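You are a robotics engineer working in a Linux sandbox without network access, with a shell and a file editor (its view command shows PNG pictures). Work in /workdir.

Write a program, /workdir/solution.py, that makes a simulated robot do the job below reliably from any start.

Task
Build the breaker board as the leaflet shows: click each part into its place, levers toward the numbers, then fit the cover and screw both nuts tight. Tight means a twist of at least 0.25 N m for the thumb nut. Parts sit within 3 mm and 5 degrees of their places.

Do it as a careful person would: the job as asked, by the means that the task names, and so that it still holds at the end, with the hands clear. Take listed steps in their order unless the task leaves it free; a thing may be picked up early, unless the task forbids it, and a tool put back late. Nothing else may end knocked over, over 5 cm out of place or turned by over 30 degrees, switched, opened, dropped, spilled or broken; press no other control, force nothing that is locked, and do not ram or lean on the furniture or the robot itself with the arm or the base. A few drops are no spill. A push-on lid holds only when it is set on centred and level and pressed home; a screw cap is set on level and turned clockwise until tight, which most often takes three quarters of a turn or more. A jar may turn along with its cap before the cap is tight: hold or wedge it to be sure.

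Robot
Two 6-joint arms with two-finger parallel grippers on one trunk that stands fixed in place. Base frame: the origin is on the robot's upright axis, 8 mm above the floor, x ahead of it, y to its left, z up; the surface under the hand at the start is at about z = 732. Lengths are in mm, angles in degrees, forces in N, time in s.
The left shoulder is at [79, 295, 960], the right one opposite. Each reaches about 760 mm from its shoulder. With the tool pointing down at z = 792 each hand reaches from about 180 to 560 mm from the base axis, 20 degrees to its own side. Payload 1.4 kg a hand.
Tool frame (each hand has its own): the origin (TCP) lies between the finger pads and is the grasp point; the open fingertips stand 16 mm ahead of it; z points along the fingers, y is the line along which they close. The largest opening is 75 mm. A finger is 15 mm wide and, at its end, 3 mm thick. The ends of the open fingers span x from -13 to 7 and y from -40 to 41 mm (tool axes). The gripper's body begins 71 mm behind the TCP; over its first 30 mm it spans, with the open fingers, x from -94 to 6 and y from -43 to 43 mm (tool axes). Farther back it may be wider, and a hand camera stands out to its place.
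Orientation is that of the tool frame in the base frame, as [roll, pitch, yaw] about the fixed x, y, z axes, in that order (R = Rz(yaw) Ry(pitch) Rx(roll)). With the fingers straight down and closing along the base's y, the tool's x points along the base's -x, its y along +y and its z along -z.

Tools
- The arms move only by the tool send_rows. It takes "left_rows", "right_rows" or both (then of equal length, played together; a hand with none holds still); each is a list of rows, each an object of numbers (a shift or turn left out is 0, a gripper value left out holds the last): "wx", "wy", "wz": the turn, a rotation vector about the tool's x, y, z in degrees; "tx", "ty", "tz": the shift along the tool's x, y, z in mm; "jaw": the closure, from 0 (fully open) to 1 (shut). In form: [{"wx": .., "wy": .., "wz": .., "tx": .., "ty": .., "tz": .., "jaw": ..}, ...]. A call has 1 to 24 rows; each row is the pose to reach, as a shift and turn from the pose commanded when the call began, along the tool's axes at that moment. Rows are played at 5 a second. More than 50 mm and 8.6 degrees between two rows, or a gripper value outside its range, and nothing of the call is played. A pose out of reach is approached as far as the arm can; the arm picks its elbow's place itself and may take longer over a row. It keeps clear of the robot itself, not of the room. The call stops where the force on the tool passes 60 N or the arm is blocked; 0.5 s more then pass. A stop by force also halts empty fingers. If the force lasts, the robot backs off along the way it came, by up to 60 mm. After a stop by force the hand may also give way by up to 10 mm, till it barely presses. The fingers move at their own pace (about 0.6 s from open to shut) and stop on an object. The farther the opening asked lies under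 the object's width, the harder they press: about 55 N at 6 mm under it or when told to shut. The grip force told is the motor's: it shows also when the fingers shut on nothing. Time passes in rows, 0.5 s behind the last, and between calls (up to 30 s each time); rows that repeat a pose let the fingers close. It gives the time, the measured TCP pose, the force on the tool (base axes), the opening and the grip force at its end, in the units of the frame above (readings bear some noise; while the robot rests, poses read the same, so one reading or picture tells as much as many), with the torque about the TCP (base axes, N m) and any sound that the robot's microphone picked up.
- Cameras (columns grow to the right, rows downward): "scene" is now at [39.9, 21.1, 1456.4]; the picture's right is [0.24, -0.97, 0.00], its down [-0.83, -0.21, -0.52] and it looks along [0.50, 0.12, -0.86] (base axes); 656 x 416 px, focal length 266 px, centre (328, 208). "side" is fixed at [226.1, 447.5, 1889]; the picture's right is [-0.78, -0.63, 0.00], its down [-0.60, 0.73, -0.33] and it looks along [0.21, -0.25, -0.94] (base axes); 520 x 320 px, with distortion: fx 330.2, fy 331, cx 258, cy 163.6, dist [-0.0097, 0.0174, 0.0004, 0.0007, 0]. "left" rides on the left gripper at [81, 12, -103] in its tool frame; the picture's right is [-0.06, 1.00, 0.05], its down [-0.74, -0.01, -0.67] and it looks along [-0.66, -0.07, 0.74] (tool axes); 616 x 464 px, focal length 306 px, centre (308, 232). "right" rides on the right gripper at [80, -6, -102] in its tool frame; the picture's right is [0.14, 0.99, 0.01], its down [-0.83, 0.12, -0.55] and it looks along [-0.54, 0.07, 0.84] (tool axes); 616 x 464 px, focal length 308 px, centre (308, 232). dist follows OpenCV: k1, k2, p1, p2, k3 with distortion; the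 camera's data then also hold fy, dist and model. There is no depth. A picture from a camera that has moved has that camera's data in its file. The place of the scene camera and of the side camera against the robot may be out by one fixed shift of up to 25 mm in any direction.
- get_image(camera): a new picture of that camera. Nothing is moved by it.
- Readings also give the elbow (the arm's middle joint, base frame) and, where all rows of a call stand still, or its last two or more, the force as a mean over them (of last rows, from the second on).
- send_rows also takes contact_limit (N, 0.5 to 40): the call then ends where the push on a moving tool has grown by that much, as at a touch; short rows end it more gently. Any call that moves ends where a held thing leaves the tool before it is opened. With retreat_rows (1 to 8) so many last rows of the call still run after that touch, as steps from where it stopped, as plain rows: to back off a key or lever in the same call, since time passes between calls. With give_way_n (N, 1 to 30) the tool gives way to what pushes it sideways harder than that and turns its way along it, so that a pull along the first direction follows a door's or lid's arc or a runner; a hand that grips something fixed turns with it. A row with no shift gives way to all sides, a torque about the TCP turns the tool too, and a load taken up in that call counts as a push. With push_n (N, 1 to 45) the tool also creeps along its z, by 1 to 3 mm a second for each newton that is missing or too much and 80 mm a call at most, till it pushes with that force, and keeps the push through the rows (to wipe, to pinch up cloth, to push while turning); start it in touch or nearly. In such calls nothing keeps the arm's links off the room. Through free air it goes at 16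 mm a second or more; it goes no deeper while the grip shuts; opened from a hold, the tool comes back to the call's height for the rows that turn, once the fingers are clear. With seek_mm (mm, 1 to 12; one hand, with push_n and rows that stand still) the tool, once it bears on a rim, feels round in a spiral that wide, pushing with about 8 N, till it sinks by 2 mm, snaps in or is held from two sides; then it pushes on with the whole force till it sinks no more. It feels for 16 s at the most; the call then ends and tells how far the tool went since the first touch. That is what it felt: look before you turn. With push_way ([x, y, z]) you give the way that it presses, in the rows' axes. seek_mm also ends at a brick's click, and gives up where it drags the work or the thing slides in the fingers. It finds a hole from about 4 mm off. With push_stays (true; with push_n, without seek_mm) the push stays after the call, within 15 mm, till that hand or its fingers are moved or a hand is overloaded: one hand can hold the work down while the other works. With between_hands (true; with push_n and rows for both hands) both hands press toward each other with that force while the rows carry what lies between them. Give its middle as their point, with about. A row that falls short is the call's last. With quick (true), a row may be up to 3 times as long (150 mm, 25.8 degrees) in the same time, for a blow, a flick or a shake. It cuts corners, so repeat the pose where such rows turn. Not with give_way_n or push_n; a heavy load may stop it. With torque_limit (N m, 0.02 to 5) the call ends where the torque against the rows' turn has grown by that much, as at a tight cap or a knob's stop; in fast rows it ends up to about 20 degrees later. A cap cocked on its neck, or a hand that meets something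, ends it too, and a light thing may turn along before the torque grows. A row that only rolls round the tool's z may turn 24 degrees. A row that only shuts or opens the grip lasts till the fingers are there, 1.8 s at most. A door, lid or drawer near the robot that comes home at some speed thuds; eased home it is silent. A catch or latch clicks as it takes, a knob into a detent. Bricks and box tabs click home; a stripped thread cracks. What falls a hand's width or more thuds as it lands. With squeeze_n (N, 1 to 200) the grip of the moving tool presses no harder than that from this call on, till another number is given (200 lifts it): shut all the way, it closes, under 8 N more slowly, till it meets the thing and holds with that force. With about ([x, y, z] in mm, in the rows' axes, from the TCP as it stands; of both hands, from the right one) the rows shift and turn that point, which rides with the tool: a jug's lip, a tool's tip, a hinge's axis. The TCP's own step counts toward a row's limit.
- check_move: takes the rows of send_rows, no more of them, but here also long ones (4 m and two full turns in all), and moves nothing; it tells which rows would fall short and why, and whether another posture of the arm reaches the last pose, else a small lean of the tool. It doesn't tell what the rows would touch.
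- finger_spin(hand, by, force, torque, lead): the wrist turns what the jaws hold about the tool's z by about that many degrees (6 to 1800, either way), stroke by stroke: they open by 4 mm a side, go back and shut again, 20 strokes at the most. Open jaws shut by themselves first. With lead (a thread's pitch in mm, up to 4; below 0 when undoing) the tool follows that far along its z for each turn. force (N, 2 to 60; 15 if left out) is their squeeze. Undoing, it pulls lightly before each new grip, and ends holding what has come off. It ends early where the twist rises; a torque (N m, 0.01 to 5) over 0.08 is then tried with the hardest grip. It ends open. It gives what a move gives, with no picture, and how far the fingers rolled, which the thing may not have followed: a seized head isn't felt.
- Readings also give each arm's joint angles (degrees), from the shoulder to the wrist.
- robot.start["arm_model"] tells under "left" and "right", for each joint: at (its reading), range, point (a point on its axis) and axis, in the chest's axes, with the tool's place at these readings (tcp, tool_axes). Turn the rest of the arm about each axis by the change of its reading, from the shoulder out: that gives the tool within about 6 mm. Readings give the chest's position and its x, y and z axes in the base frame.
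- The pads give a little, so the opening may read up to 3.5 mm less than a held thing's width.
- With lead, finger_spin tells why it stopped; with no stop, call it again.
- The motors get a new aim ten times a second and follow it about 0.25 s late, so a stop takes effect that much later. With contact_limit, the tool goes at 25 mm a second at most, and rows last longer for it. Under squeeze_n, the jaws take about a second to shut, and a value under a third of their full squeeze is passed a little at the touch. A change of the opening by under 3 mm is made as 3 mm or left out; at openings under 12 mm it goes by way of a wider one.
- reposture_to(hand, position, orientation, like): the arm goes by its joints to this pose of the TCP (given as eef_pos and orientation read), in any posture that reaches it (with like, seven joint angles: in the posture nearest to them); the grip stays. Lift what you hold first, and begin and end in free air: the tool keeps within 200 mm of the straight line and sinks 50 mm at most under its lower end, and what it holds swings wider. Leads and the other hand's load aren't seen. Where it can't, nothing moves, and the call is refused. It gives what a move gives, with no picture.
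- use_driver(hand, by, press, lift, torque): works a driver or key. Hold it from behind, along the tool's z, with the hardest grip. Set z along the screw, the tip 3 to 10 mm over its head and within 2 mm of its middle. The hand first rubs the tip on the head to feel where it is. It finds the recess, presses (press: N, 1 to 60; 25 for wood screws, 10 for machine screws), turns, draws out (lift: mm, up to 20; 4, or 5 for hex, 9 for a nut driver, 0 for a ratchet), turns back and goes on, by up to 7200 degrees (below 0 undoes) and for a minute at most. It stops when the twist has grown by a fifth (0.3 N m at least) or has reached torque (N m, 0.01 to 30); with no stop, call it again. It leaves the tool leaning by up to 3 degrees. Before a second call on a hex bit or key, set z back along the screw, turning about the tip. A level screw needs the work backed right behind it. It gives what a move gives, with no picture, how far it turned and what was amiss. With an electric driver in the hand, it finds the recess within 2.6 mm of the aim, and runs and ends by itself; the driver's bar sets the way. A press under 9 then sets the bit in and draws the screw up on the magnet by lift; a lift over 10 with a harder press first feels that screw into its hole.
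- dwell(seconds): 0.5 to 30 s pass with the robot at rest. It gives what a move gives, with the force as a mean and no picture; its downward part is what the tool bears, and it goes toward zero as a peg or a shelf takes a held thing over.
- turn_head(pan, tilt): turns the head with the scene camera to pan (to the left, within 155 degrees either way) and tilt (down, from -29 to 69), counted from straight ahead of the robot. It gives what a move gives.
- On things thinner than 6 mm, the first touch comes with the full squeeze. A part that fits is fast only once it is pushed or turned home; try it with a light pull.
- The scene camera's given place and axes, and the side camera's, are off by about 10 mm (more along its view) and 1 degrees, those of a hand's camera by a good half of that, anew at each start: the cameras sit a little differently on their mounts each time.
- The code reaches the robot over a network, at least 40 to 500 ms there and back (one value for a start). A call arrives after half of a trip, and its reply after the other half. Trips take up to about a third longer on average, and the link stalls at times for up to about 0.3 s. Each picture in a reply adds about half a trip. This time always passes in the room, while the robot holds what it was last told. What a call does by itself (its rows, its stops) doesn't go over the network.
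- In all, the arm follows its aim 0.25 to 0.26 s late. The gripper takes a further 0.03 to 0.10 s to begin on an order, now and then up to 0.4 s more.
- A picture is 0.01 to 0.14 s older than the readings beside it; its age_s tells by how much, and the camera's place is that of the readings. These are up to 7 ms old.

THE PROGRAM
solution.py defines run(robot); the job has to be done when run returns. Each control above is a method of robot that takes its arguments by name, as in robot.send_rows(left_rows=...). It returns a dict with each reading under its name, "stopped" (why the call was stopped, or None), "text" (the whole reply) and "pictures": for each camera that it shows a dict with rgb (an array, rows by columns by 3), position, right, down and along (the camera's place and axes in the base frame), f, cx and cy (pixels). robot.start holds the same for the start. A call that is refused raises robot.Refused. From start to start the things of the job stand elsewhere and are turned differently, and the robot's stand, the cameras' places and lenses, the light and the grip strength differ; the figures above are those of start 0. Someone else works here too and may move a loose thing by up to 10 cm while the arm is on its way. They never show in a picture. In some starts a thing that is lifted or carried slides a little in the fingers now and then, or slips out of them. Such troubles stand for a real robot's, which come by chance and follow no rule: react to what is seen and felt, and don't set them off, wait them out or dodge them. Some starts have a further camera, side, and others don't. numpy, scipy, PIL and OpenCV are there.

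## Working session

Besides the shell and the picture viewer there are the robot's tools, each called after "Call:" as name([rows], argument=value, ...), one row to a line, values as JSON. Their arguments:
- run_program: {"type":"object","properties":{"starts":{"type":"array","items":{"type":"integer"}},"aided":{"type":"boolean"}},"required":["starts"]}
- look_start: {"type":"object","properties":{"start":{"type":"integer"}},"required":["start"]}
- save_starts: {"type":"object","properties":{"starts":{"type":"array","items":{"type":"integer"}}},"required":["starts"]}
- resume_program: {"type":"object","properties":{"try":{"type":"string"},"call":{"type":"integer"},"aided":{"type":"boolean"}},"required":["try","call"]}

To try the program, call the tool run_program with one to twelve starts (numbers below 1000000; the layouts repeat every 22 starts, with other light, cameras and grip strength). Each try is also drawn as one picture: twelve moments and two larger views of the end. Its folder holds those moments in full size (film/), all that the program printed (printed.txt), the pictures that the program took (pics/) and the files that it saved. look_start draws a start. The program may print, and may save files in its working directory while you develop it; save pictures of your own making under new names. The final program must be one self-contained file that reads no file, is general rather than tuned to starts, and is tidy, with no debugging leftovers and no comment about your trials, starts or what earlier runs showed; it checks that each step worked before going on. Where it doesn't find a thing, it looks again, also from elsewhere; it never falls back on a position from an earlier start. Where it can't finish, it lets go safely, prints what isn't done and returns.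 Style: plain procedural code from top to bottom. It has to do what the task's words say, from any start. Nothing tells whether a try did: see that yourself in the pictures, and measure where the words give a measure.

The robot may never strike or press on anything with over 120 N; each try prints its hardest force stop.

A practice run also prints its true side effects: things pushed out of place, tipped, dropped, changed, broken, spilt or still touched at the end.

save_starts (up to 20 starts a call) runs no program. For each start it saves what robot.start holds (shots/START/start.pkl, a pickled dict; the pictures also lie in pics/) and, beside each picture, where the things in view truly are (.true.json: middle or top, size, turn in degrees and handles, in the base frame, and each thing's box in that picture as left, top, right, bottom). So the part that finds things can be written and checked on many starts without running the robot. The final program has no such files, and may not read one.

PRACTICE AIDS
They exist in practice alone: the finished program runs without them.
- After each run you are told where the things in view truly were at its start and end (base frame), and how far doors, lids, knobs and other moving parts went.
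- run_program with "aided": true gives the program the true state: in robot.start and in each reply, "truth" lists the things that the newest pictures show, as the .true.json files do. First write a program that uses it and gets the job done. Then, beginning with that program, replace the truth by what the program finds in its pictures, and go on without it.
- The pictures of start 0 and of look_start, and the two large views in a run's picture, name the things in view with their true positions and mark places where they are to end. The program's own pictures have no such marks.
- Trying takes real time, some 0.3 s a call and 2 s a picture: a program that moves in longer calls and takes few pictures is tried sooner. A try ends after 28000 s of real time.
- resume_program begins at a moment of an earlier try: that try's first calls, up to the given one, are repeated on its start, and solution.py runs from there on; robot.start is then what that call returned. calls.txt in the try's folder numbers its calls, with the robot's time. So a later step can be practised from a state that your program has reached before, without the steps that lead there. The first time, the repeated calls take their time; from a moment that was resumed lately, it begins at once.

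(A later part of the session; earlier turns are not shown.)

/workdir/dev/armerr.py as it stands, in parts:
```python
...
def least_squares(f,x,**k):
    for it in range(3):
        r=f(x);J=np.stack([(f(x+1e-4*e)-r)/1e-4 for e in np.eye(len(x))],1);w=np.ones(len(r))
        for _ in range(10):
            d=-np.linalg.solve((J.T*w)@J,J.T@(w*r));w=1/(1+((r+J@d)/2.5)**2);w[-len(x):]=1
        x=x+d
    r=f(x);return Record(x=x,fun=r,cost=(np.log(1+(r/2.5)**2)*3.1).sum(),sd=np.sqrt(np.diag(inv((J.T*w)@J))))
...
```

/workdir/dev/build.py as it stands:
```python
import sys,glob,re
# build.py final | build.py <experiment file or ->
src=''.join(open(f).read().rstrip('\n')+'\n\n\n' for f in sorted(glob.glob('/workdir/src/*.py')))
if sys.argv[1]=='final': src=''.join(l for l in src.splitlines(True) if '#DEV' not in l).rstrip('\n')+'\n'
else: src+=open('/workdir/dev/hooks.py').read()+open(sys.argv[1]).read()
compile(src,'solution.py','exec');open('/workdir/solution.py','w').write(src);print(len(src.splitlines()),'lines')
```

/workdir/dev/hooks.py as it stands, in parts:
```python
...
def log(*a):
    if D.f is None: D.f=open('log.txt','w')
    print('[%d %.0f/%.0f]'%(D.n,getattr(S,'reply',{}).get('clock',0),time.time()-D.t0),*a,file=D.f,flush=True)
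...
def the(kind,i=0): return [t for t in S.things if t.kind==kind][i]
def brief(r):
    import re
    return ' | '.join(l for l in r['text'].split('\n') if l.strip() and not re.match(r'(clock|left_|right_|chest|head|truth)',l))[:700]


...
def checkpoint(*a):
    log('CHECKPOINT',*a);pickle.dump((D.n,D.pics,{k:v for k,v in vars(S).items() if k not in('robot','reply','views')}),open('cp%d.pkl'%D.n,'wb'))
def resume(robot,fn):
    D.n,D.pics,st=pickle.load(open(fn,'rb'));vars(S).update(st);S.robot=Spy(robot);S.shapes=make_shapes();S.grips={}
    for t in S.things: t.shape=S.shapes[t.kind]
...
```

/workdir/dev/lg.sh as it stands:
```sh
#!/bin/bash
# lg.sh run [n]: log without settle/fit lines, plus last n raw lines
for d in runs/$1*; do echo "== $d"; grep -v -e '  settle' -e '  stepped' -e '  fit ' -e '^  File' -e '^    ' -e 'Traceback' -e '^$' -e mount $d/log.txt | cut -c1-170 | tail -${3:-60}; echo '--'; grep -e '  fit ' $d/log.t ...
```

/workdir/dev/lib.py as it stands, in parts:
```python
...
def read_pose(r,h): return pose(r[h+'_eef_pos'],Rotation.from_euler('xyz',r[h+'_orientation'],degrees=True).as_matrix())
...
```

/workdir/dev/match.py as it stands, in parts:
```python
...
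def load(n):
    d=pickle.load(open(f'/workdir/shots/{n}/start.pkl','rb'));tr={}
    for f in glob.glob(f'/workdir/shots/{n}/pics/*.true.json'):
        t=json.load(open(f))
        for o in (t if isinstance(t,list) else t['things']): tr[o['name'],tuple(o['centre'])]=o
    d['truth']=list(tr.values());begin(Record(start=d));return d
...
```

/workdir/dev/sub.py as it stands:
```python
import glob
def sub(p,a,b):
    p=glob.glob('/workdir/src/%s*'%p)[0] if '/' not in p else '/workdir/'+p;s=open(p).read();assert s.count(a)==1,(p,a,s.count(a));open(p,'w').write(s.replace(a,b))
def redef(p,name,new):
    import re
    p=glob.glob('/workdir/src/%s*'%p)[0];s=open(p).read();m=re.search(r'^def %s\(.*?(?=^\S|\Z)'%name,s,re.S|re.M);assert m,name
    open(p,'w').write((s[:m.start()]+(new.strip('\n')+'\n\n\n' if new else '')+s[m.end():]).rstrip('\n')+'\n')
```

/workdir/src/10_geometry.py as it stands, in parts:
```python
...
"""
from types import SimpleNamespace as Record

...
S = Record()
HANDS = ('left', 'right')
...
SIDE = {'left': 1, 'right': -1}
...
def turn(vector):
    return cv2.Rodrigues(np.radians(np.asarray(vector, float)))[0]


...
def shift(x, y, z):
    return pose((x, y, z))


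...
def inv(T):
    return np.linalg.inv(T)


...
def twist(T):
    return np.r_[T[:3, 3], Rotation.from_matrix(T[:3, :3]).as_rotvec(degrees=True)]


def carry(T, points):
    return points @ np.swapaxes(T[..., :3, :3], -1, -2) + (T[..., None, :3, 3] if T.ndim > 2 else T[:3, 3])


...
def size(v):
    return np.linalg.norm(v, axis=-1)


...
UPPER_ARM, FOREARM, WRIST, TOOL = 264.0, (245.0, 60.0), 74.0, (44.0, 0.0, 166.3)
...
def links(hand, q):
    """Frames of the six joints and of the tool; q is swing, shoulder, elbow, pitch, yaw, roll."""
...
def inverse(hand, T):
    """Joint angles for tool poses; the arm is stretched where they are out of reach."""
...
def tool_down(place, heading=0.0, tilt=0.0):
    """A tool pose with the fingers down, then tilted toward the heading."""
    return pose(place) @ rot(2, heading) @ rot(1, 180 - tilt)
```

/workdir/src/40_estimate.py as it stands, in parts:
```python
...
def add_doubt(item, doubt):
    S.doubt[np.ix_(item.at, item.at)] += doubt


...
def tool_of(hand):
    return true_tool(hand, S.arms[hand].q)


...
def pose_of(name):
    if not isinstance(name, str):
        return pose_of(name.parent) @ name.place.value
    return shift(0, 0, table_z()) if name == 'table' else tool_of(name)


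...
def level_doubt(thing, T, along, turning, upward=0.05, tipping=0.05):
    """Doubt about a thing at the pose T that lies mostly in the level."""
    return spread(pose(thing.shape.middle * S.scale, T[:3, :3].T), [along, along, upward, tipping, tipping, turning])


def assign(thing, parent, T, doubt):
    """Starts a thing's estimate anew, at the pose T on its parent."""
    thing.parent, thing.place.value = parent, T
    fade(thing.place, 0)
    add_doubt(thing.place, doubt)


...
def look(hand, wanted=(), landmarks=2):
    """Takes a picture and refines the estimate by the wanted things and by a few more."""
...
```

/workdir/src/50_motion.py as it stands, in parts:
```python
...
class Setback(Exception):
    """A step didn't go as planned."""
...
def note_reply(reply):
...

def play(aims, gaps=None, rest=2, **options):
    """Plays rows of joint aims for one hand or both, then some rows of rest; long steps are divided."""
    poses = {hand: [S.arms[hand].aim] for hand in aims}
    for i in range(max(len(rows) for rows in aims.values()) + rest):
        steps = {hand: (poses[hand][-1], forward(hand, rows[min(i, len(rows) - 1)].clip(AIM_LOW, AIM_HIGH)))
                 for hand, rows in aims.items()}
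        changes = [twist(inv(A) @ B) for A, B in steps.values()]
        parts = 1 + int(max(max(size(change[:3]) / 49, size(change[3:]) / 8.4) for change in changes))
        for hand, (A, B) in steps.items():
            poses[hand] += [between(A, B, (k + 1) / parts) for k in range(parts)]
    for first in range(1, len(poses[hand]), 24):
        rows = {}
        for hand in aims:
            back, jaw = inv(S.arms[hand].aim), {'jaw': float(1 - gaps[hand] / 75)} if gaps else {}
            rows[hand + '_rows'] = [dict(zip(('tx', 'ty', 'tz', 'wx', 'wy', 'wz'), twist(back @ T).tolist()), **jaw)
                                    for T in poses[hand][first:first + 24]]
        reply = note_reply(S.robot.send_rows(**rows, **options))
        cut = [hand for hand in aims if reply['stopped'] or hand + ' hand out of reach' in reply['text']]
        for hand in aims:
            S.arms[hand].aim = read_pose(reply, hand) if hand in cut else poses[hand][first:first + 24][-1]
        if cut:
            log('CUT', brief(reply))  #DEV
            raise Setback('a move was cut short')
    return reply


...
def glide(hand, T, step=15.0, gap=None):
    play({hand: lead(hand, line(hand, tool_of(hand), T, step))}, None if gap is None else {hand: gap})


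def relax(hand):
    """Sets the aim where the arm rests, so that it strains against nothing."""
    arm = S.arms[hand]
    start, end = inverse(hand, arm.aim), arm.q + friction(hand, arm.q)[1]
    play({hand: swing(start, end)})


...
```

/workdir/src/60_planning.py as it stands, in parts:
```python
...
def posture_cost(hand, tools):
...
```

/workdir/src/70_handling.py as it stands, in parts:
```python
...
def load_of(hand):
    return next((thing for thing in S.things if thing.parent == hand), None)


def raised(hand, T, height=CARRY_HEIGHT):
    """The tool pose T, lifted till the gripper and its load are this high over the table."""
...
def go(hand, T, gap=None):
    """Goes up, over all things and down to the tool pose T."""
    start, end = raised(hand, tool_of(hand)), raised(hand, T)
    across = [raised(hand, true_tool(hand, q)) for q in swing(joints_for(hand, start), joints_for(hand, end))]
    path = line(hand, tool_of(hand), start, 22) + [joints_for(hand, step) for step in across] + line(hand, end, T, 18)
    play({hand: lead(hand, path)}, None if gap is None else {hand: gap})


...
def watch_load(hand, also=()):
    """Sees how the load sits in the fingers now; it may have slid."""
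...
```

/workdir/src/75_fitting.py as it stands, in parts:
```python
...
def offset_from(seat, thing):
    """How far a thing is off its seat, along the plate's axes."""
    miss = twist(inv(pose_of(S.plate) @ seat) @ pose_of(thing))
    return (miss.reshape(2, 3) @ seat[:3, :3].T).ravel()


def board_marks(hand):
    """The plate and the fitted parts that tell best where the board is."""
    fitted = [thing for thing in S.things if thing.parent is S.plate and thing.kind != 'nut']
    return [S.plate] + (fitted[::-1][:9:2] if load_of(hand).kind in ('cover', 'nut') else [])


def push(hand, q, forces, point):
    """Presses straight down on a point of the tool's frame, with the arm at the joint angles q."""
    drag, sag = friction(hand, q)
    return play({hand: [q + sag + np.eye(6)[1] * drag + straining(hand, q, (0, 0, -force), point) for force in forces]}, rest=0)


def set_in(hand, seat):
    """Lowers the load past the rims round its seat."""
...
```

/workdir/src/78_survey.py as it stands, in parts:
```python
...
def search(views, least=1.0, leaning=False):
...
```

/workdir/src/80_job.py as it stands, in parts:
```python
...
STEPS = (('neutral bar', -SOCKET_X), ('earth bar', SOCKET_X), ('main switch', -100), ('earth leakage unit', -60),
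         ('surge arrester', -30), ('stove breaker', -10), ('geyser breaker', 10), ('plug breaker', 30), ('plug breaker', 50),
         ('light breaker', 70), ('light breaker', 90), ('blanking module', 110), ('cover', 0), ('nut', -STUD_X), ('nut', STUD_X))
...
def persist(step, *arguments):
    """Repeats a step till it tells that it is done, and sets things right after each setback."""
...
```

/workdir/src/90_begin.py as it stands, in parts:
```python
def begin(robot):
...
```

```bash
cd /workdir && cat runs/019_*/log.txt | cut -c1-150
```

```text
[5 12/9] left ref [-0.04 -0.28 -0.08 -0.03 -0.    0.02]
[6 13/9] 0 target-meas [ 0.08  0.03  0.08 -0.02  0.1   0.08] 
[10 23/16]     desync [ 0.2   0.09 -0.14  0.03 -0.07  0.09]
[11 23/17] 0 target-meas [ 0.1   0.04  0.17 -0.02  0.1   0.1 ] 
[15 33/24]     desync [ 0.05  0.03 -0.19  0.16  0.13  0.05]
[16 34/25] 30 target-meas [ 0.06  1.21 -0.71  1.05 -0.19  1.27] 
[20 44/31]     desync [ 0.05  0.06  0.08 -0.11  0.02 -0.05]
[21 45/32] -30 target-meas [-0.16 -1.94  0.67 -1.24  0.3  -1.56] 
[25 55/39]     desync [ 0.05 -0.03  0.07  0.07 -0.   -0.03]
[30 66/48] right ref [-0.12 -0.11 -0.34  0.07  0.05 -0.07]
[31 67/49] 0 target-meas [0.11 0.05 0.03 0.14 0.18 0.11] 
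[35 77/56]     desync [ 0.29 -0.11  0.32 -0.2   0.08  0.19]
[36 78/56] 0 target-meas [ 0.1   0.04  0.07  0.    0.19 -0.  ] 
[40 88/63]     desync [-0.03 -0.18  0.41 -0.18 -0.02 -0.13]
[41 89/64] 30 target-meas [ 0.29  1.69 -1.49  1.92  0.12  0.79] 
[45 99/71]     desync [-0.01 -0.14  0.26 -0.17  0.   -0.16]
[46 100/72] -30 target-meas [-0.34 -1.16  1.17 -1.81  0.31 -1.24] 
[50 110/79]     desync [-0.09 -0.28  0.37 -0.16  0.01 -0.09]
[5 13/9] left ref [-0.06 -0.11 -0.29  0.05  0.18 -0.06]
[6 14/10] 0 target-meas [ 0.04  0.12 -0.15  0.23  0.2   0.04] 
[10 24/17]     desync [ 0.03 -0.06  0.04  0.01 -0.18  0.03]
[11 25/18] 0 target-meas [ 0.1   0.12 -0.13  0.21  0.1   0.1 ] 
[15 35/25]     desync [ 0.1  -0.08  0.13 -0.11 -0.18  0.05]
[16 36/26] 30 target-meas [ 0.26  1.47 -1.18  1.16 -0.24  1.47] 
[20 47/33]     desync [ 0.1  -0.14  0.19 -0.09 -0.1   0.02]
[21 48/34] -30 target-meas [-0.18 -1.99  0.96 -1.18  0.39 -1.58] 
[25 58/42]     desync [ 0.08 -0.14  0.24 -0.16 -0.18  0.15]
[30 71/51] right ref [-0.04 -0.17 -0.2   0.06  0.18 -0.05]
[31 72/52] 0 target-meas [ 0.1  -0.    0.11  0.    0.09  0.1 ] 
[35 82/60]     desync [-0.04 -0.1   0.15 -0.13 -0.03  0.01]
[36 84/60] 0 target-meas [ 0.08 -0.02  0.1   0.02  0.09  0.08] 
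[40 94/67]     desync [ 0.01 -0.03 -0.02 -0.03 -0.14  0.01]
[41 95/68] 30 target-meas [ 0.23  1.41 -0.97  1.68  0.01  0.82] 
[45 106/76]     desync [ 0.01 -0.11  0.06  0.02 -0.14  0.11]
[46 107/76] -30 target-meas [-0.33 -1.4   1.05 -1.86  0.27 -1.42] 
[50 117/84]     desync [ 0.05 -0.15  0.18 -0.11 -0.11  0.02]
```

```bash
cd /workdir && sed -n 314,370p runs/018_start1/log.txt | grep -v stepped | cut -c1-110
```

```text
[251 415/474] PLAN nut left cost 3.5 spot False q [ 9. 27. 41. 22.  0. 48.]
[253 419/477]     fit 73 main switch OK m0.95 n77 s0.8 [ 1.1 -0.6 -0.9  0.  -0.2  0.4]
[253 419/477]     fit 73 nut OK m0.71 n61 s0.0 [ 0.1  0.2 -0.3  0.  -0.   0. ]
[255 421/479]     fit 74 blanking module None
[255 421/479]     fit 74 main switch OK m0.85 n32 s0.4 [-0.2 -0.2  0.2 -0.2 -0.2  0.1]
[255 421/479]     fit 74 nut OK m0.70 n62 s0.5 [ 0.3 -0.  -0.6  0.   0.2  0. ]
[255 421/479]   settle [-1.4 -0.  -1.5  0.2  1.9 -0.1] [-0.23  0.74 -0.91 -0.87 -2.15  0.24]
[256 423/480]   settle [-1.3  0.  -1.7  0.2  1.5 -0.1] [-0.32  1.19 -1.06 -1.   -2.    0.24]
[257 424/481]   settle [-2.1 -0.4 -1.4  0.   1.5 -0.1] [-0.4   1.5  -1.07 -1.03 -1.9   0.21]
[260 428/484]     fit 75 nut OK m0.80 n62 s1.1 [ 0.7  0.3 -1.2  0.   0.2  0. ]
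[260 428/484]   settle [ 6.2 -0.5 -2.7 -0.2  1.3 -0.2] [-0.4   1.5  -1.07 -1.03 -1.86  0.21]
[261 429/485]   settle [-0.1 -1.3 -2.5 -0.3  1.8 -0.4] [-0.4   1.5  -1.05 -1.03 -1.86  0.28]
[262 430/486]   settle [ 0.9 -1.3 -2.6 -0.2  1.6 -0.2] [-0.4   1.5  -1.05 -1.05 -1.86  0.26]
[263 432/487]   settle [ 0.  -1.5 -2.5 -0.3  1.8 -0.2] [-0.4   1.5  -1.05 -1.02 -1.86  0.26]
[266 436/491]   round nut [-2.84  8.03 -9.91 -0.7  -0.65 -0.72]
[267 437/492]   pinch nut 22.37815207005905 21.5
[270 440/497]     fit 76 nut OK m0.60 n41 s0.7 [ 1.1  0.1 -0.4 -1.3  0.4 -0. ]
[270 440/497]   held [ 2.03 -0.14  9.76  0.27  1.43 -0.  ]
[272 445/505]     fit 77 nut OK m0.55 n41 s0.0 [ 0.   0.  -0.1 -0.1  0.2  0. ]
[272 445/505]     fit 77 plate OK m0.82 n152 s1.6 [ 1.2 -2.4  0.8 -0.3 -0.4 -0. ]
[272 445/505]     fit 77 cover OK m0.87 n223 s1.1 [ 0.8  0.7 -0.6 -0.1 -0.  -0.1]
[272 445/505]   settle [-0.4  0.6 -0.3 -0.1  0.  -0.4] [-0.4   1.5  -1.05 -1.04 -1.86  0.26]
[274 447/508]     fit 78 nut OK m0.57 n41 s0.1 [ 0.2 -0.  -0.3 -0.3  0.1 -0. ]
[274 447/509]     fit 78 plate OK m0.73 n173 s1.1 [-0.9 -0.6 -0.2  0.  -0.1  0. ]
[274 447/509]     fit 78 cover OK m0.86 n192 s0.5 [ 0.3  0.3 -0.4  0.  -0.1 -0. ]
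[274 447/509]   settle [ 2.9  3.5 -1.3  0.7  0.4 -1.1] [-0.4   1.5  -1.05 -1.04 -1.86  0.26]
[275 449/511]   settle [-0.3  1.7 -0.2  0.1  0.4 -0.9] [-0.4   1.5  -1.05 -1.02 -1.82  0.44]
[276 450/513]   settle [-0.1  1.2 -0.2  0.   0.5 -0.5] [-0.4   1.5  -1.05 -1.02 -1.82  0.61]
[277 452/515]   settle [-0.1  1.2 -0.2  0.   0.5 -0.5] [-0.4   1.5  -1.05 -1.02 -1.79  0.73]
[279 453/517]     fit 79 nut OK m0.55 n40 s0.0 [ 0.1  0.1 -0.2 -0.   0.  -0. ]
[279 453/517]     fit 79 plate OK m0.70 n152 s0.7 [ 0.3 -0.6  0.   0.  -0.1  0. ]
[279 453/517]     fit 79 cover OK m0.86 n182 s0.1 [ 0.1 -0.  -0.1  0.1 -0.  -0. ]
[279 453/517]   settle [-0.5  0.7 -0.2 -0.   0.4 -0.2] [-0.4   1.5  -1.05 -1.02 -1.75  0.79]
[279 453/517]   ABOVE 0 [ 3.1   4.01 19.95  0.56 -0.04  0.1 ] [0.34 0.49 1.  ]
[281 455/521]     fit 80 nut OK m0.51 n41 s0.0 [-0.1 -0.  -0.  -0.   0.1  0. ]
[281 455/521]     fit 80 plate OK m0.75 n146 s3.1 [ 0.9 -0.3 -0.8 -0.  -0.2 -0.3]
[281 455/521]     fit 80 cover OK m0.91 n171 s0.3 [-0.  -0.3  0.1  0.  -0.  -0. ]
[281 455/521]   DOWN nut left 0 0 [ 0.57 -0.76 11.85 -1.1   0.89  0.18]
[283 458/527]     fit 81 nut OK m0.65 n41 s0.1 [ 0.2 -0.  -0.2  0.   0.1  0. ]
[283 458/527]     fit 81 plate OK m0.75 n140 s0.9 [ 0.4  0.5 -0.2  0.  -0.2  0. ]
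[283 458/527]     fit 81 cover OK m0.90 n161 s0.1 [ 0.   0.1 -0.   0.1 -0.  -0. ]
[283 458/527]   DOWN nut left 0 1 [-0.29  1.66 10.07 -0.58  1.26  0.17]
[285 460/531]     fit 82 nut OK m0.64 n41 s0.1 [ 0.3  0.1 -0.4  0.1 -0.2  0. ]
[285 460/531]     fit 82 plate OK m0.75 n139 s0.6 [ 0.3  0.3 -0.3  0.  -0.1 -0. ]
[285 460/531]     fit 82 cover OK m0.91 n161 s0.0 [ 0.  0. -0. -0.  0. -0.]
[285 460/531] NUT pushed [-0.13  1.97 10.06 -0.52  1.26  0.16] left joints allow a turn about the tool's z of:
```

```bash
cd /workdir && python3 - <<'E'
exec(open('dev/sub.py').read())
sub('50','''def play(aims''','''def realign(hand):
    """Makes the arm's aim known again after a move was cut short."""
    S.arms[hand].aim = read_pose(S.reply, hand)
    with suppress(S.robot.Refused):
        note_reply(S.robot.reposture_to(hand=hand, position=S.reply[hand + '_eef_pos'],
                                        orientation=S.reply[hand + '_orientation'], like=S.reply[hand + '_joint angles']))


def play(aims''')
sub('50','''        cut = [hand for hand in aims if reply['stopped'] or hand + ' hand out of reach' in reply['text']]
        for hand in aims:
            S.arms[hand].aim = read_pose(reply, hand) if hand in cut else poses[hand][first:first + 24][-1]
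        if cut:
            log('CUT', brief(reply))  #DEV
            raise Setback('a move was cut short')
''','''        if reply['stopped'] or 'out of reach' in reply['text']:
            log('CUT', brief(reply))  #DEV
            for hand in aims:
                realign(hand)
            raise Setback('a move was cut short')
        for hand in aims:
            S.arms[hand].aim = poses[hand][first:first + 24][-1]
''')
sub('10','from types import','from contextlib import suppress\nfrom types import')
E
cat > dev/e6.py <<'E'
def run(robot):
    begin(robot);out=[];rs=np.random.default_rng(int(abs(robot.start['left_eef_pos'][0])*10))
    def rows(h,Ts): return [dict(zip(('tx','ty','tz','wx','wy','wz'),twist(inv(S.arms[h].aim)@T).tolist())) for T in Ts]
    for h in HANDS: go(h,tool_down((330,420*SIDE[h],950),10*SIDE[h]))
    while len(out)<150:
        h=HANDS[len(out)%2];s=SIDE[h];T=tool_down((400,rs.uniform(-200,200)*s,rs.uniform(760,1000)),rs.uniform(-150,40)*s,0)
        T[:3,:3]=turn([rs.normal()*20,rs.normal()*20,0])@T[:3,:3];Ts=[shift(-14*i,0,0)@T for i in range(24)]
        if not np.isfinite(posture_cost(h,Ts[0])+posture_cost(h,Ts[4])): continue
        try: r=robot.check_move(**{h+'_rows':rows(h,Ts)})
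        except robot.Refused as e: log(e);continue
        out.append((h,Ts,r['text']))
    pickle.dump(out,open('probe.pkl','wb'))
E
python3 dev/build.py dev/e6.py
```

```text
2090 lines
```

Call:
run_program(starts=[1], aided=true)

```text
start 1: the program ran to its end; ended at 29 s after 152 calls; force stops 0; side effects: none; picture: runs/020_start1/film.png
truly, at the start (base frame, mm): breaker board back plate middle [562.0, 89.0, 766.0], turned -88.0 degrees; breaker board cover middle [529.0, 414.0, 765.0], turned -88.0 degrees; main switch middle [384.0, 523.0, 750.0], turned -8.0 degrees; earth leakage unit middle [586.0, -500.0, 750.0], turned -19.0 degrees; surge arrester middle [408.0, 199.0, 767.0], turned 122.0 degrees; stove circuit breaker middle [621.0, -122.0, 767.0], turned -88.0 degrees; geyser circuit breaker middle [395.0, 393.0, 767.0], turned -108.0 degrees; plug circuit breaker middle [549.0, -179.0, 767.0], turned -66.0 degrees; plug circuit breaker middle [528.0, -409.0, 767.0], turned 125.0 degrees; light circuit breaker middle [529.0, -319.0, 767.0], turned -62.0 degrees; light circuit breaker middle [411.0, -370.0, 767.0], turned -72.0 degrees; blanking module middle [234.0, 434.0, 741.0], turned -169.0 degrees; neutral bar middle [396.0, 311.0, 738.0], turned -93.0 degrees; earth bar middle [411.0, -133.0, 738.0], turned -49.0 degrees; thumb nut middle [414.0, -232.0, 739.0], turned 173.0 degrees; thumb nut middle [413.0, 129.0, 739.0], turned -9.0 degrees
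truly, at the end (base frame, mm): breaker board back plate middle [562.0, 89.0, 766.0], turned -88.0 degrees; breaker board cover middle [529.0, 414.0, 765.0], turned -88.0 degrees; main switch middle [384.0, 523.0, 750.0], turned -8.0 degrees; earth leakage unit middle [586.0, -500.0, 750.0], turned -19.0 degrees; surge arrester middle [408.0, 199.0, 767.0], turned 122.0 degrees; stove circuit breaker middle [621.0, -122.0, 767.0], turned -88.0 degrees; geyser circuit breaker middle [395.0, 393.0, 767.0], turned -108.0 degrees; plug circuit breaker middle [549.0, -179.0, 767.0], turned -66.0 degrees; plug circuit breaker middle [528.0, -409.0, 767.0], turned 125.0 degrees; light circuit breaker middle [529.0, -319.0, 767.0], turned -62.0 degrees; light circuit breaker middle [411.0, -370.0, 767.0], turned -72.0 degrees; blanking module middle [234.0, 434.0, 741.0], turned -169.0 degrees; neutral bar middle [396.0, 311.0, 738.0], turned -93.0 degrees; earth bar middle [411.0, -133.0, 738.0], turned -49.0 degrees; thumb nut middle [414.0, -232.0, 739.0], turned 173.0 degrees; thumb nut middle [413.0, 129.0, 739.0], turned -9.0 degrees
```

```bash
cd /workdir && python3 -c "
import pickle
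o=pickle.load(open('runs/020_start1/probe.pkl','rb'))
for h,Ts,t in o[:4]: print(t[:t.find('truth')][:600]);print()
"
```

```text
left hand would fall short: row 16, 17, 18, 19, 20, 21, 22, 23, 24 (row 16: joint 4 at its end (1 is at the shoulder); short by 15.0 mm and 0.0 degrees; no clear posture reaches the last pose from here

every row is in reac

left hand would fall short: row 13, 14, 15, 16, 17, 18, 19, 20, 21, 22, 23, 24 (row 13: the arm would meet the robot's body; short by 17.0 mm and 0.0 degrees; no clear posture reaches the last pose from here

every row is in reac
```

```bash
cd /workdir && cat > /tmp/a.py <<'E'
exec(open('/workdir/dev/lib.py').read())
import re,collections
from scipy.optimize import least_squares
o=pickle.load(open('runs/020_start1/probe.pkl','rb'));C=collections.Counter();B=[];F=[]
for h,Ts,t in o:
    m=re.search(r'\(row (\d+): ([^;]*); short by ([\d.]+)',t);C[m and m[2]]+=1
    k=int(m[1])-1 if m else 24
    if m and 'body' in m[2]: B.append((h,shift(7,0,0)@Ts[k],k,float(m[3]),posture_cost(h,Ts[k])))
    elif m: print(m[2],inverse(h,Ts[k]).round(),posture_cost(h,Ts[k])) if np.isfinite(posture_cost(h,Ts[k])) else 0
    F+=[(h,T) for T in Ts[max(0,k-3):k]]
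print(C)
for h,T,k,s,c in B[:60]:
    w=T[:3,3]-T[:3,:3]@TOOL;cam=carry(T,np.array([88,0,-112.]));print(h[0],k,s,'tcp',T[:3,3].round(),'wrist',w.round(),'cam',cam.round(),'elb',links(h,inverse(h,T))[3][:3,3].round(),'%.1f'%c)
E
python3 /tmp/a.py
```

```text
Counter({"the arm would meet the robot's body": 115, None: 32, 'joint 4 at its end (1 is at the shoulder)': 3})
l 12 17.0 tcp [239.  26. 843.] wrist [186. -51. 987.] cam [216.  87. 969.] elb [ 189.  -58. 1061.] 0.6
r 15 3.0 tcp [ 197. -133.  785.] wrist [ 241. -169.  947.] cam [ 119. -203.  881.] elb [ 230. -177. 1020.] inf
l 16 5.0 tcp [183.  47. 873.] wrist [ 255.  135. 1002.] cam [118.  97. 990.] elb [ 243.  146. 1074.] inf
r 14 9.0 tcp [211. -22. 827.] wrist [230.  15. 994.] cam [165. -99. 937.] elb [ 229.   13. 1068.] 0.0
l 18 14.0 tcp [155. 184. 949.] wrist [  91.  199. 1109.] cam [  98.  300. 1008.] elb [  81.  232. 1174.] inf
r 20 12.0 tcp [ 127. -133.  888.] wrist [ 111. -249. 1014.] cam [ 159. -272.  881.] elb [  73. -287. 1064.] inf
l 15 6.0 tcp [197. 134. 886.] wrist [ 190.    7. 1002.] cam [ 133.  137. 1013.] elb [ 204.  -26. 1066.] inf
r 16 10.0 tcp [ 183. -171.  873.] wrist [ 189. -103. 1031.] cam [  82. -178.  974.] elb [ 195.  -95. 1105.] inf
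l 7 7.0 tcp [309.  87. 775.] wrist [273. 152. 930.] cam [186.  76. 847.] elb [241. 174. 994.] 0.0
r 12 9.0 tcp [239. 134. 795.] wrist [198. 134. 962.] cam [194.  23. 872.] elb [ 190.  110. 1032.] 1.2
l 21 4.0 tcp [113. 181. 882.] wrist [ 102.  167. 1053.] cam [ -5. 188. 961.] elb [ 101.  170. 1127.] inf
l 12 13.0 tcp [239.   5. 818.] wrist [210.  30. 985.] cam [301. 102. 902.] elb [ 199.   49. 1056.] 0.0
r 16 3.0 tcp [ 183. -183.  812.] wrist [200. -76. 946.] cam [  79. -112.  878.] elb [ 220.  -44. 1009.] inf
l 16 12.0 tcp [183. -64. 855.] wrist [ 224.  -33. 1019.] cam [104. -92. 970.] elb [ 222.  -28. 1093.] inf
r 13 13.0 tcp [225. -63. 816.] wrist [209. -50. 987.] cam [ 193. -168.  908.] elb [ 201.  -64. 1059.] 0.0
r 21 6.0 tcp [113.  67. 910.] wrist [   4.  105. 1037.] cam [ 120.   22. 1045.] elb [   3.  116. 1110.] inf
l 21 4.0 tcp [113.  63. 877.] wrist [ 110.    3. 1038.] cam [109. 140. 997.] elb [ 112.   -3. 1112.] inf
r 13 6.0 tcp [225.  36. 802.] wrist [243.  59. 972.] cam [206. -61. 904.] elb [ 240.   53. 1045.] 0.1
l 6 4.0 tcp [323.  43. 798.] wrist [256.  80. 952.] cam [191.  15. 843.] elb [ 231.  109. 1016.] 0.0
r 16 12.0 tcp [ 183. -171.  826.] wrist [ 219. -130.  989.] cam [  95. -178.  937.] elb [ 224. -125. 1063.] inf
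l 20 7.0 tcp [127.  74. 997.] wrist [  27.   43. 1134.] cam [  -3.  127. 1022.] elb [  25.   30. 1206.] inf
r 10 5.0 tcp [ 267. -150.  762.] wrist [245. -55. 904.] cam [ 316. -179.  893.] elb [258. -38. 975.] 0.0
r 9 9.0 tcp [281. -94. 774.] wrist [225. -70. 935.] cam [ 341. -142.  893.] elb [ 222.  -75. 1008.] 0.0
l 17 14.0 tcp [169.   5. 846.] wrist [ 168.  -14. 1017.] cam [ 55. -17. 929.] elb [ 169.  -18. 1091.] inf
r 14 10.0 tcp [211. -67. 861.] wrist [ 158.  -30. 1021.] cam [ 233. -144.  979.] elb [ 157.  -35. 1094.] 0.5
l 14 12.0 tcp [211.  91. 800.] wrist [226.  50. 967.] cam [133. 141. 909.] elb [ 226.   50. 1041.] inf
r 14 9.0 tcp [211. -70. 845.] wrist [ 209.  -13. 1007.] cam [ 260. -138.  960.] elb [ 214.   -4. 1080.] 0.0
l 18 10.0 tcp [155. 115. 870.] wrist [ 182.  108. 1040.] cam [139. 221. 964.] elb [ 177.  116. 1113.] inf
r 17 16.0 tcp [169.  33. 873.] wrist [ 149.    8. 1042.] cam [ 51.  56. 950.] elb [ 145.   -4. 1115.] inf
r 8 16.0 tcp [295. 124. 771.] wrist [269. 108. 940.] cam [177. 159. 843.] elb [ 263.   97. 1013.] 0.7
l 15 15.0 tcp [197.  67. 869.] wrist [ 202.   28. 1037.] cam [172. 155. 978.] elb [ 201.   31. 1111.] 0.0
r 10 15.0 tcp [ 267. -196.  775.] wrist [ 197. -137.  921.] cam [ 264. -262.  901.] elb [ 191. -144.  994.] 0.1
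l 22 14.0 tcp [ 99.  51. 919.] wrist [   4.  109. 1050.] cam [ 125.  165. 1000.] elb [  13.  141. 1116.] inf
r 22 9.0 tcp [  99. -165.  895.] wrist [  74. -132. 1062.] cam [ 168. -223. 1005.] elb [  74. -131. 1136.] inf
l 20 13.0 tcp [127.   1. 984.] wrist [  80.   -8. 1149.] cam [  -5.  -14. 1035.] elb [  80.  -11. 1223.] inf
r 11 6.0 tcp [253.   7. 822.] wrist [208.   9. 988.] cam [318. -60. 929.] elb [ 203.   -2. 1061.] 0.1
l 19 12.0 tcp [141.  15. 871.] wrist [ 163.   58. 1036.] cam [ 62. 106. 947.] elb [ 151.   85. 1104.] inf
r 12 9.0 tcp [239.  90. 767.] wrist [207. 132. 931.] cam [161.  16. 861.] elb [ 205.  126. 1004.] 1.5
r 14 7.0 tcp [211. -58. 797.] wrist [206. -35. 968.] cam [104. -91. 885.] elb [ 202.  -43. 1041.] inf
l 15 11.0 tcp [ 197. -118.  777.] wrist [229. -62. 937.] cam [ 115. -135.  892.] elb [ 223.  -48. 1009.] inf
l 23 5.0 tcp [ 85. -26. 958.] wrist [ 116.   55. 1107.] cam [ -11.   20. 1053.] elb [ 108.   89. 1172.] inf
r 14 7.0 tcp [211. 132. 808.] wrist [226.  80. 971.] cam [125. 166. 916.] elb [ 220.   67. 1044.] inf
r 11 5.0 tcp [253. -30. 787.] wrist [175.  33. 927.] cam [ 196. -105.  894.] elb [ 174.   29. 1001.] 0.6
l 11 13.0 tcp [253.  55. 783.] wrist [254. -13. 941.] cam [328. 100. 895.] elb [ 264.  -30. 1012.] 0.0
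r 17 15.0 tcp [ 169. -141.  830.] wrist [ 238. -162.  987.] cam [ 100. -172.  951.] elb [ 239. -161. 1061.] inf
l 8 5.0 tcp [295. 155. 797.] wrist [187. 127. 928.] cam [290. 226. 921.] elb [171. 148. 998.] 0.4
r 23 16.0 tcp [  85. -162.  936.] wrist [  23.  -64. 1062.] cam [ -31. -187. 1015.] elb [  16.  -25. 1125.] inf
l 16 6.0 tcp [183. 173. 807.] wrist [206. 209. 974.] cam [ 82. 188. 906.] elb [ 192.  217. 1046.] inf
r 13 11.0 tcp [225. -55. 802.] wrist [239. -14. 968.] cam [ 315. -111.  897.] elb [ 246.   -1. 1040.] 0.0
r 13 18.0 tcp [ 225. -103.  832.] wrist [199.  -4. 971.] cam [ 156. -139.  951.] elb [ 206.   11. 1043.] 0.1
l 11 12.0 tcp [ 253. -195.  812.] wrist [274. -94. 949.] cam [ 158. -104.  866.] elb [ 251.  -51. 1005.] 0.0
r 16 13.0 tcp [ 183. -190.  818.] wrist [ 181. -118.  974.] cam [  68. -158.  897.] elb [ 189. -105. 1047.] inf
l 11 7.0 tcp [253. 106. 792.] wrist [254.   5. 931.] cam [304. 138. 921.] elb [270. -19. 999.] 0.0
r 16 14.0 tcp [183. -64. 863.] wrist [ 129.  -35. 1024.] cam [ 68.  10. 903.] elb [ 133.  -22. 1097.] inf
l 23 11.0 tcp [ 85.   9. 904.] wrist [  60.    3. 1074.] cam [ 144.   93. 1003.] elb [  60.   15. 1147.] inf
r 16 3.0 tcp [ 183. -109.  788.] wrist [ 207. -161.  950.] cam [  83. -138.  885.] elb [ 192. -176. 1021.] inf
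l 6 6.0 tcp [323. -32. 800.] wrist [241.   4. 946.] cam [187. -62. 832.] elb [ 221.   37. 1010.] 0.0
r 15 17.0 tcp [ 197. -145.  811.] wrist [ 262. -100.  964.] cam [ 195. -222.  931.] elb [ 274.  -88. 1036.] 0.0
l 9 15.0 tcp [281. 136. 815.] wrist [258.  59. 967.] cam [165.  67. 859.] elb [ 267.   48. 1040.] 0.0
r 15 13.0 tcp [197. -98. 854.] wrist [ 208.  -62. 1022.] cam [ 131. -166.  961.] elb [ 206.  -64. 1096.] inf
```

```bash
cd /workdir && cat > /tmp/a.py <<'E'
exec(open('/workdir/dev/lib.py').read())
import re,collections
from scipy.optimize import least_squares
o=pickle.load(open('runs/020_start1/probe.pkl','rb'));B=[];F=[]
for h,Ts,t in o:
    m=re.search(r'\(row (\d+): ([^;]*); short by ([\d.]+)',t)
    k=int(m[1])-1 if m else 24
    if m and 'body' in m[2]: B.append(shift(float(m[3]),0,0)@Ts[k])
    F+=Ts[max(0,k-8):k:2]
B=np.array(B);F=np.array(F)
def sd(p,T):
    pts=p[:9].reshape(3,3);r=np.r_[0,p[9:11]];X=carry(T,pts)
    def box(X,x1,y1,z1,rr):
        o=np.stack([X[...,0]-x1,np.abs(X[...,1])-y1,X[...,2]-z1],-1);return size(np.maximum(o,0))+np.minimum(o.max(-1),0)-rr
    return (np.minimum(box(X,*p[11:15]),box(X,p[15],p[16],2000,p[17]))-r).min(1)
best=[]
rs=np.random.default_rng(0)
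for i in range(40):
    p=np.r_[0,0,-30,-44,0,-100,60,0,-100,20,0,130,150,760,60,20,50,40]+rs.normal(size=18)*25
    r=least_squares(lambda p:np.r_[sd(p,B),np.minimum(sd(p,F),0)],p,loss='soft_l1',f_scale=2,max_nfev=60);best.append((r.cost,r.x))
best.sort(key=lambda a:a[0])
for c,p in best[:4]: print(round(c),p.round(),np.percentile(sd(p,B),[0,5,50,95,100]))
E
python3 /tmp/a.py
```

```text
1510 [  -0.  -45.   -9.  -41.   -1.  -60.   95.    3. -123.   60.   -6.  126.  253.  833.   53.  -60.  156.   46.] [-24.66 -14.86   0.33  18.21  56.02]
1533 [   6.  -52.   -2.  -39.   -0.  -59.  126.    1. -119.   68.  -19.  116.  274.  823.   55.  -28.   11.   25.] [-26.1  -13.96   0.66  23.48  53.24]
1545 [ -12.   33.  -23.  -40.   -6.  -62.  105.    6. -125.   43.  -30.  122.  273.  835.   72.   -7.   42.   18.] [-24.66 -13.06   0.29  26.09  67.58]
1559 [ -39.   -3.  -54.  -40.    6. -209.  103.    6. -121.  -51.  -71.  129.  305.  833.  110.   -1.   45.   55.] [-26.29 -15.45   0.07  17.48  68.52]
```

```bash
cd /workdir && cat > /tmp/a.py <<'E'
exec(open('/workdir/dev/lib.py').read())
import re,collections
from scipy.optimize import least_squares
o=pickle.load(open('runs/020_start1/probe.pkl','rb'));B=[];F=[];HB=[];HF=[]
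for h,Ts,t in o:
    m=re.search(r'\(row (\d+): ([^;]*); short by ([\d.]+)',t)
    k=int(m[1])-1 if m else 24
    if m and 'body' in m[2]: B.append(shift(float(m[3]),0,0)@Ts[k]);HB.append(SIDE[h])
    f=Ts[max(0,k-8):k:2];F+=f;HF+=[SIDE[h]]*len(f)
B=np.array(B);F=np.array(F);HB=np.array(HB);HF=np.array(HF);N=5
def parts(p,T,s):
    pts=p[:3*N].reshape(N,3);r=p[3*N:4*N];X=carry(T,pts);b=p[4*N:]
    def box(X,x1,y1,z1):
        o=np.stack([X[...,0]-x1,np.abs(X[...,1])-y1,X[...,2]-z1],-1);return size(np.maximum(o,0))+np.minimum(o.max(-1),0)
    return np.c_[box(X,b[0],400,b[1])-r,box(X,b[2],b[3],2000)-r]
sd=lambda *a:parts(*a).min(1)
best=[]
rs=np.random.default_rng(0)
for i in range(30):
    p=np.r_[0,35,0,0,-35,0,-44,0,-60,-44,0,-160,88,0,-112,20,20,70,50,40,150,833,-50,60]+rs.normal(size=4*N+4)*15
    r=least_squares(lambda p:np.r_[sd(p,B,HB),np.minimum(sd(p,F,HF),0)],p,loss='soft_l1',f_scale=2,max_nfev=80);best.append((r.cost,r.x))
best.sort(key=lambda a:a[0])
for c,p in best[:3]: print(round(c),p.round(),np.percentile(sd(p,B,HB),[0,5,25,50,75,95,100]))
p=best[0][1];P=parts(p,B,HB);print(np.bincount(P.argmin(1)))
for i in np.argsort(-P.min(1))[:8]: print(HB[i],P[i].min().round(),P[i].argmin(),B[i][:3,3].round(),B[i][:3,0],B[i][:3,2])
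E
python3 /tmp/a.py
```

```text
1033 [ -13.   32.  -20.   -1.  -45.  -10.  -60.   -5.  -68.  -32.   14. -225.   94.    4. -122.   68.   53.  102.   53.   47.  127.  833.  -68.   53.] [-10.41  -6.63  -2.18   0.13   4.92  13.91  57.05]
1033 [ -12.   32.  -18.   -1.  -45.   -8.  -54.   -4.  -66.  -29.    6. -194.   93.    4. -121.   66.   52.  105.   71.   48.  128.  833.  -66.   51.] [-12.07  -7.22  -2.39   0.13   4.85  14.81  57.18]
1037 [ -10.   33.  -13.   -1.  -42.  -10.  -48.   -3.  -69.  -29.    7. -198.   98.    3. -122.   62.   53.  107.   67.   43.  129.  833.  -65.   52.] [-17.71 -10.    -2.7    0.12   4.16  15.    58.01]
[41 25 23  0 15  0  0  2  5  4]
1 57.0 1 [162. 184. 949.] [-0.12  0.9  -0.41] [ 0.41 -0.33 -0.85]
1 51.0 0 [ 93. 161. 946.] [-0.83 -0.44  0.34] [-0.18 -0.37 -0.91]
-1 44.0 0 [ 205. -170.  895.] [-0.88 -0.37 -0.31] [ 0.25  0.2  -0.95]
-1 27.0 0 [ 199. -143.  872.] [-0.84 -0.29 -0.45] [ 0.29  0.47 -0.84]
-1 17.0 1 [ 140. -175.  914.] [-0.98  0.15 -0.12] [ 0.18  0.43 -0.89]
-1 15.0 0 [ 101. -165.  895.] [ 0.73 -0.69 -0.02] [-0.04 -0.01 -1.  ]
-1 14.0 4 [231.  87. 804.] [-0.66 -0.72 -0.22] [ 0.38 -0.07 -0.92]
1 13.0 7 [ 89.   9. 904.] [ 0.65  0.75 -0.14] [-0.02 -0.16 -0.99]
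```

```bash
cd /workdir && ls runs/018_start1/cp*; grep -n -E '^ *(250|251|252)\b' runs/018_start1/calls.txt | cut -c1-150; cat > dev/e7.py <<'E'
def screw_on(hand,seat):
    thing=load_of(hand);a=S.arms[hand]
    foot=set_in(hand,seat)
    r=push(hand,a.q,(2,4,4),foot);watch_load(hand,board_marks(hand));log('NUT pushed',offset_from(seat,thing),brief(r))
    relax(hand);checkpoint('spin')
    for k in range(3):
        r=note_reply(S.robot.finger_spin(hand=hand,by=360,force=20,torque=.4,lead=.8));log('SPIN',brief(r),a.gap);realign(hand)
        assign(thing,S.plate,shift(0,0,5)@seat,np.diag([1,1,5,1,1,1])**2);add_doubt(S.plate.place,level_doubt(S.plate,pose_of(S.plate),2,1));look(hand,[S.plate,the('cover'),thing],0);log('NUT',offset_from(seat,thing),twist(inv(tool_of(hand))@pose_of(thing))[:3])
    glide(hand,raised(hand,tool_of(hand)))
def run(robot):
    resume(robot,'/workdir/runs/018_start1/cp251.pkl');note_reply(robot.start)
    try:
        for h in HANDS: realign(h);S.arms[h].sag*=0
        persist(advance,*STEPS[-2])
    except Exception: log(traceback.format_exc())
    out=[];rs=np.random.default_rng(1)
    def rows(h,Ts): return [dict(zip(('tx','ty','tz','wx','wy','wz'),twist(inv(S.arms[h].aim)@T).tolist())) for T in Ts]
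    for h in HANDS: go(h,tool_down((400,420*SIDE[h],950),10*SIDE[h]))
    while len(out)<100:
        h=HANDS[len(out)%2];s=SIDE[h];T=tool_down((400,rs.uniform(200,650)*s,rs.uniform(740,850)),rs.uniform(-40,150)*s,0)
        T[:3,:3]=turn([rs.normal()*15,rs.normal()*15,0])@T[:3,:3];Ts=[shift(-14*i,0,0)@T for i in range(24)]
        if not np.isfinite(posture_cost(h,Ts[0])+posture_cost(h,Ts[4])): continue
        r=robot.check_move(**{h+'_rows':rows(h,Ts)});out.append((h,Ts,r['text']))
    pickle.dump(out,open('probe.pkl','wb'))
E
python3 dev/build.py dev/e7.py
```

```text
runs/018_start1/cp113.pkl
runs/018_start1/cp140.pkl
runs/018_start1/cp171.pkl
runs/018_start1/cp196.pkl
runs/018_start1/cp251.pkl
runs/018_start1/cp51.pkl
runs/018_start1/cp79.pkl
runs/018_start1/cp89.pkl
250:250 413.3 s send_rows
251:251 415.1 s send_rows
252:252 418.7 s send_rows
2102 lines
```

Call:
resume_program(try="018_start1", call=251, aided=true)

```text
start 1: the program ran to its end; ended at 676 s after 147 calls; force stops 0; side effects: none; picture: runs/021_start1/film.png
truly, at the start (base frame, mm): breaker board back plate middle [562.0, 89.0, 766.0], turned -88.0 degrees; breaker board cover middle [529.0, 414.0, 765.0], turned -88.0 degrees; main switch middle [384.0, 523.0, 750.0], turned -8.0 degrees; earth leakage unit middle [586.0, -500.0, 750.0], turned -19.0 degrees; surge arrester middle [408.0, 199.0, 767.0], turned 122.0 degrees; stove circuit breaker middle [621.0, -122.0, 767.0], turned -88.0 degrees; geyser circuit breaker middle [395.0, 393.0, 767.0], turned -108.0 degrees; plug circuit breaker middle [549.0, -179.0, 767.0], turned -66.0 degrees; plug circuit breaker middle [528.0, -409.0, 767.0], turned 125.0 degrees; light circuit breaker middle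 [529.0, -319.0, 767.0], turned -62.0 degrees; light circuit breaker middle [411.0, -370.0, 767.0], turned -72.0 degrees; blanking module middle [234.0, 434.0, 741.0], turned -169.0 degrees; neutral bar middle [396.0, 311.0, 738.0], turned -93.0 degrees; earth bar middle [411.0, -133.0, 738.0], turned -49.0 degrees; thumb nut middle [414.0, -232.0, 739.0], turned 173.0 degrees; thumb nut middle [413.0, 129.0, 739.0], turned -9.0 degrees
truly, at the end (base frame, mm): breaker board back plate middle [350.0, 47.0, 766.0], turned -83.0 degrees; breaker board cover middle [351.0, 46.0, 770.0], turned -83.0 degrees; main switch middle [384.0, 523.0, 750.0], turned -8.0 degrees; earth leakage unit middle [586.0, -500.0, 750.0], turned -19.0 degrees; surge arrester middle [281.0, 305.0, 767.0], turned 53.0 degrees; stove circuit breaker middle [621.0, -122.0, 767.0], turned -88.0 degrees; geyser circuit breaker middle [395.0, 393.0, 767.0], turned -108.0 degrees; plug circuit breaker middle [549.0, -179.0, 767.0], turned -66.0 degrees; plug circuit breaker middle [528.0, -409.0, 767.0], turned 125.0 degrees; light circuit breaker middle [529.0, -319.0, 767.0], turned -62.0 degrees; light circuit breaker middle [411.0, -370.0, 767.0], turned -72.0 degrees; blanking module middle [234.0, 434.0, 741.0], turned -169.0 degrees; neutral bar middle [396.0, 311.0, 738.0], turned -93.0 degrees; earth bar middle [392.0, -306.0, 738.0], turned 23.0 degrees; thumb nut middle [414.0, -232.0, 739.0], turned 173.0 degrees; thumb nut middle [323.0, 175.0, 798.0], turned -177.0 degrees
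```

```bash
cd /workdir && dev/lg.sh 021
```

```text
== runs/021_start1
[253 417/364] CHECKPOINT nut -136.0
[253 417/364] PLAN nut left cost 3.5 spot False q [ 9. 27. 41. 22.  0. 48.]
[263 431/377]   round nut [-0.14 -0.26 -0.78  1.28  1.47  0.27]
[264 432/378]   pinch nut 22.447827928321647 21.8
[267 435/383]   held [-0.58 -0.22  0.56  0.01 -0.16  0.  ]
[278 449/404]   ABOVE 0 [ 2.45  3.71 19.65  0.21 -0.3  -0.13] [0.34 0.52 1.  ]
[280 452/408]   DOWN nut left 0 0 [ 0.28 -0.44 11.52 -1.25  0.52 -0.06]
[282 454/414]   DOWN nut left 0 1 [-0.45  0.47  6.87 -1.27  1.   -0.13]
[284 456/417] NUT pushed [-0.15  0.51  5.2  -1.48  1.06 -0.12] left joints allow a turn about the tool's z of: [160.0, -90.0]
[285 458/419] CHECKPOINT spin
[286 525/497] SPIN fingers rolled: 157.0 | strokes: 5 75.1
[288 526/499] NUT [-0.49 -0.92  3.9   0.42 -0.12  0.  ] [-0.36 -1.11  5.96]
[289 586/556] SPIN fingers rolled: 3.0 | strokes: 3 | stopped: the arm has no room for the strokes 42.3
[291 587/559] NUT [ 0. -0.  5.  0.  0. -0.] [ -6.4    1.29 -21.66]
[292 646/627] SPIN stopped: the force on the tool changed by as much as was asked; the commanded pose is now the measured one | fingers rolled: 2.0 | strokes: 2 74.8
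[294 647/630] NUT [-0.57 -0.59  5.4   0.56 -0.14  0.  ] [-5.34  0.01 16.51]
--
[294 647/630]     fit 86 plate no m0.26 n198 s1.0 [-2.5  1.  -0.6 -0.1  0.1 -0.3]
[294 647/630]     fit 86 cover OK m0.77 n139 s1.4 [-2.   2.2 -0.9 -0.1  0.1 -0.3]
[294 647/630]     fit 86 nut OK m0.70 n59 s1.0 [-1.2  0.1 -0.1  0.3 -0.8  0. ]
```

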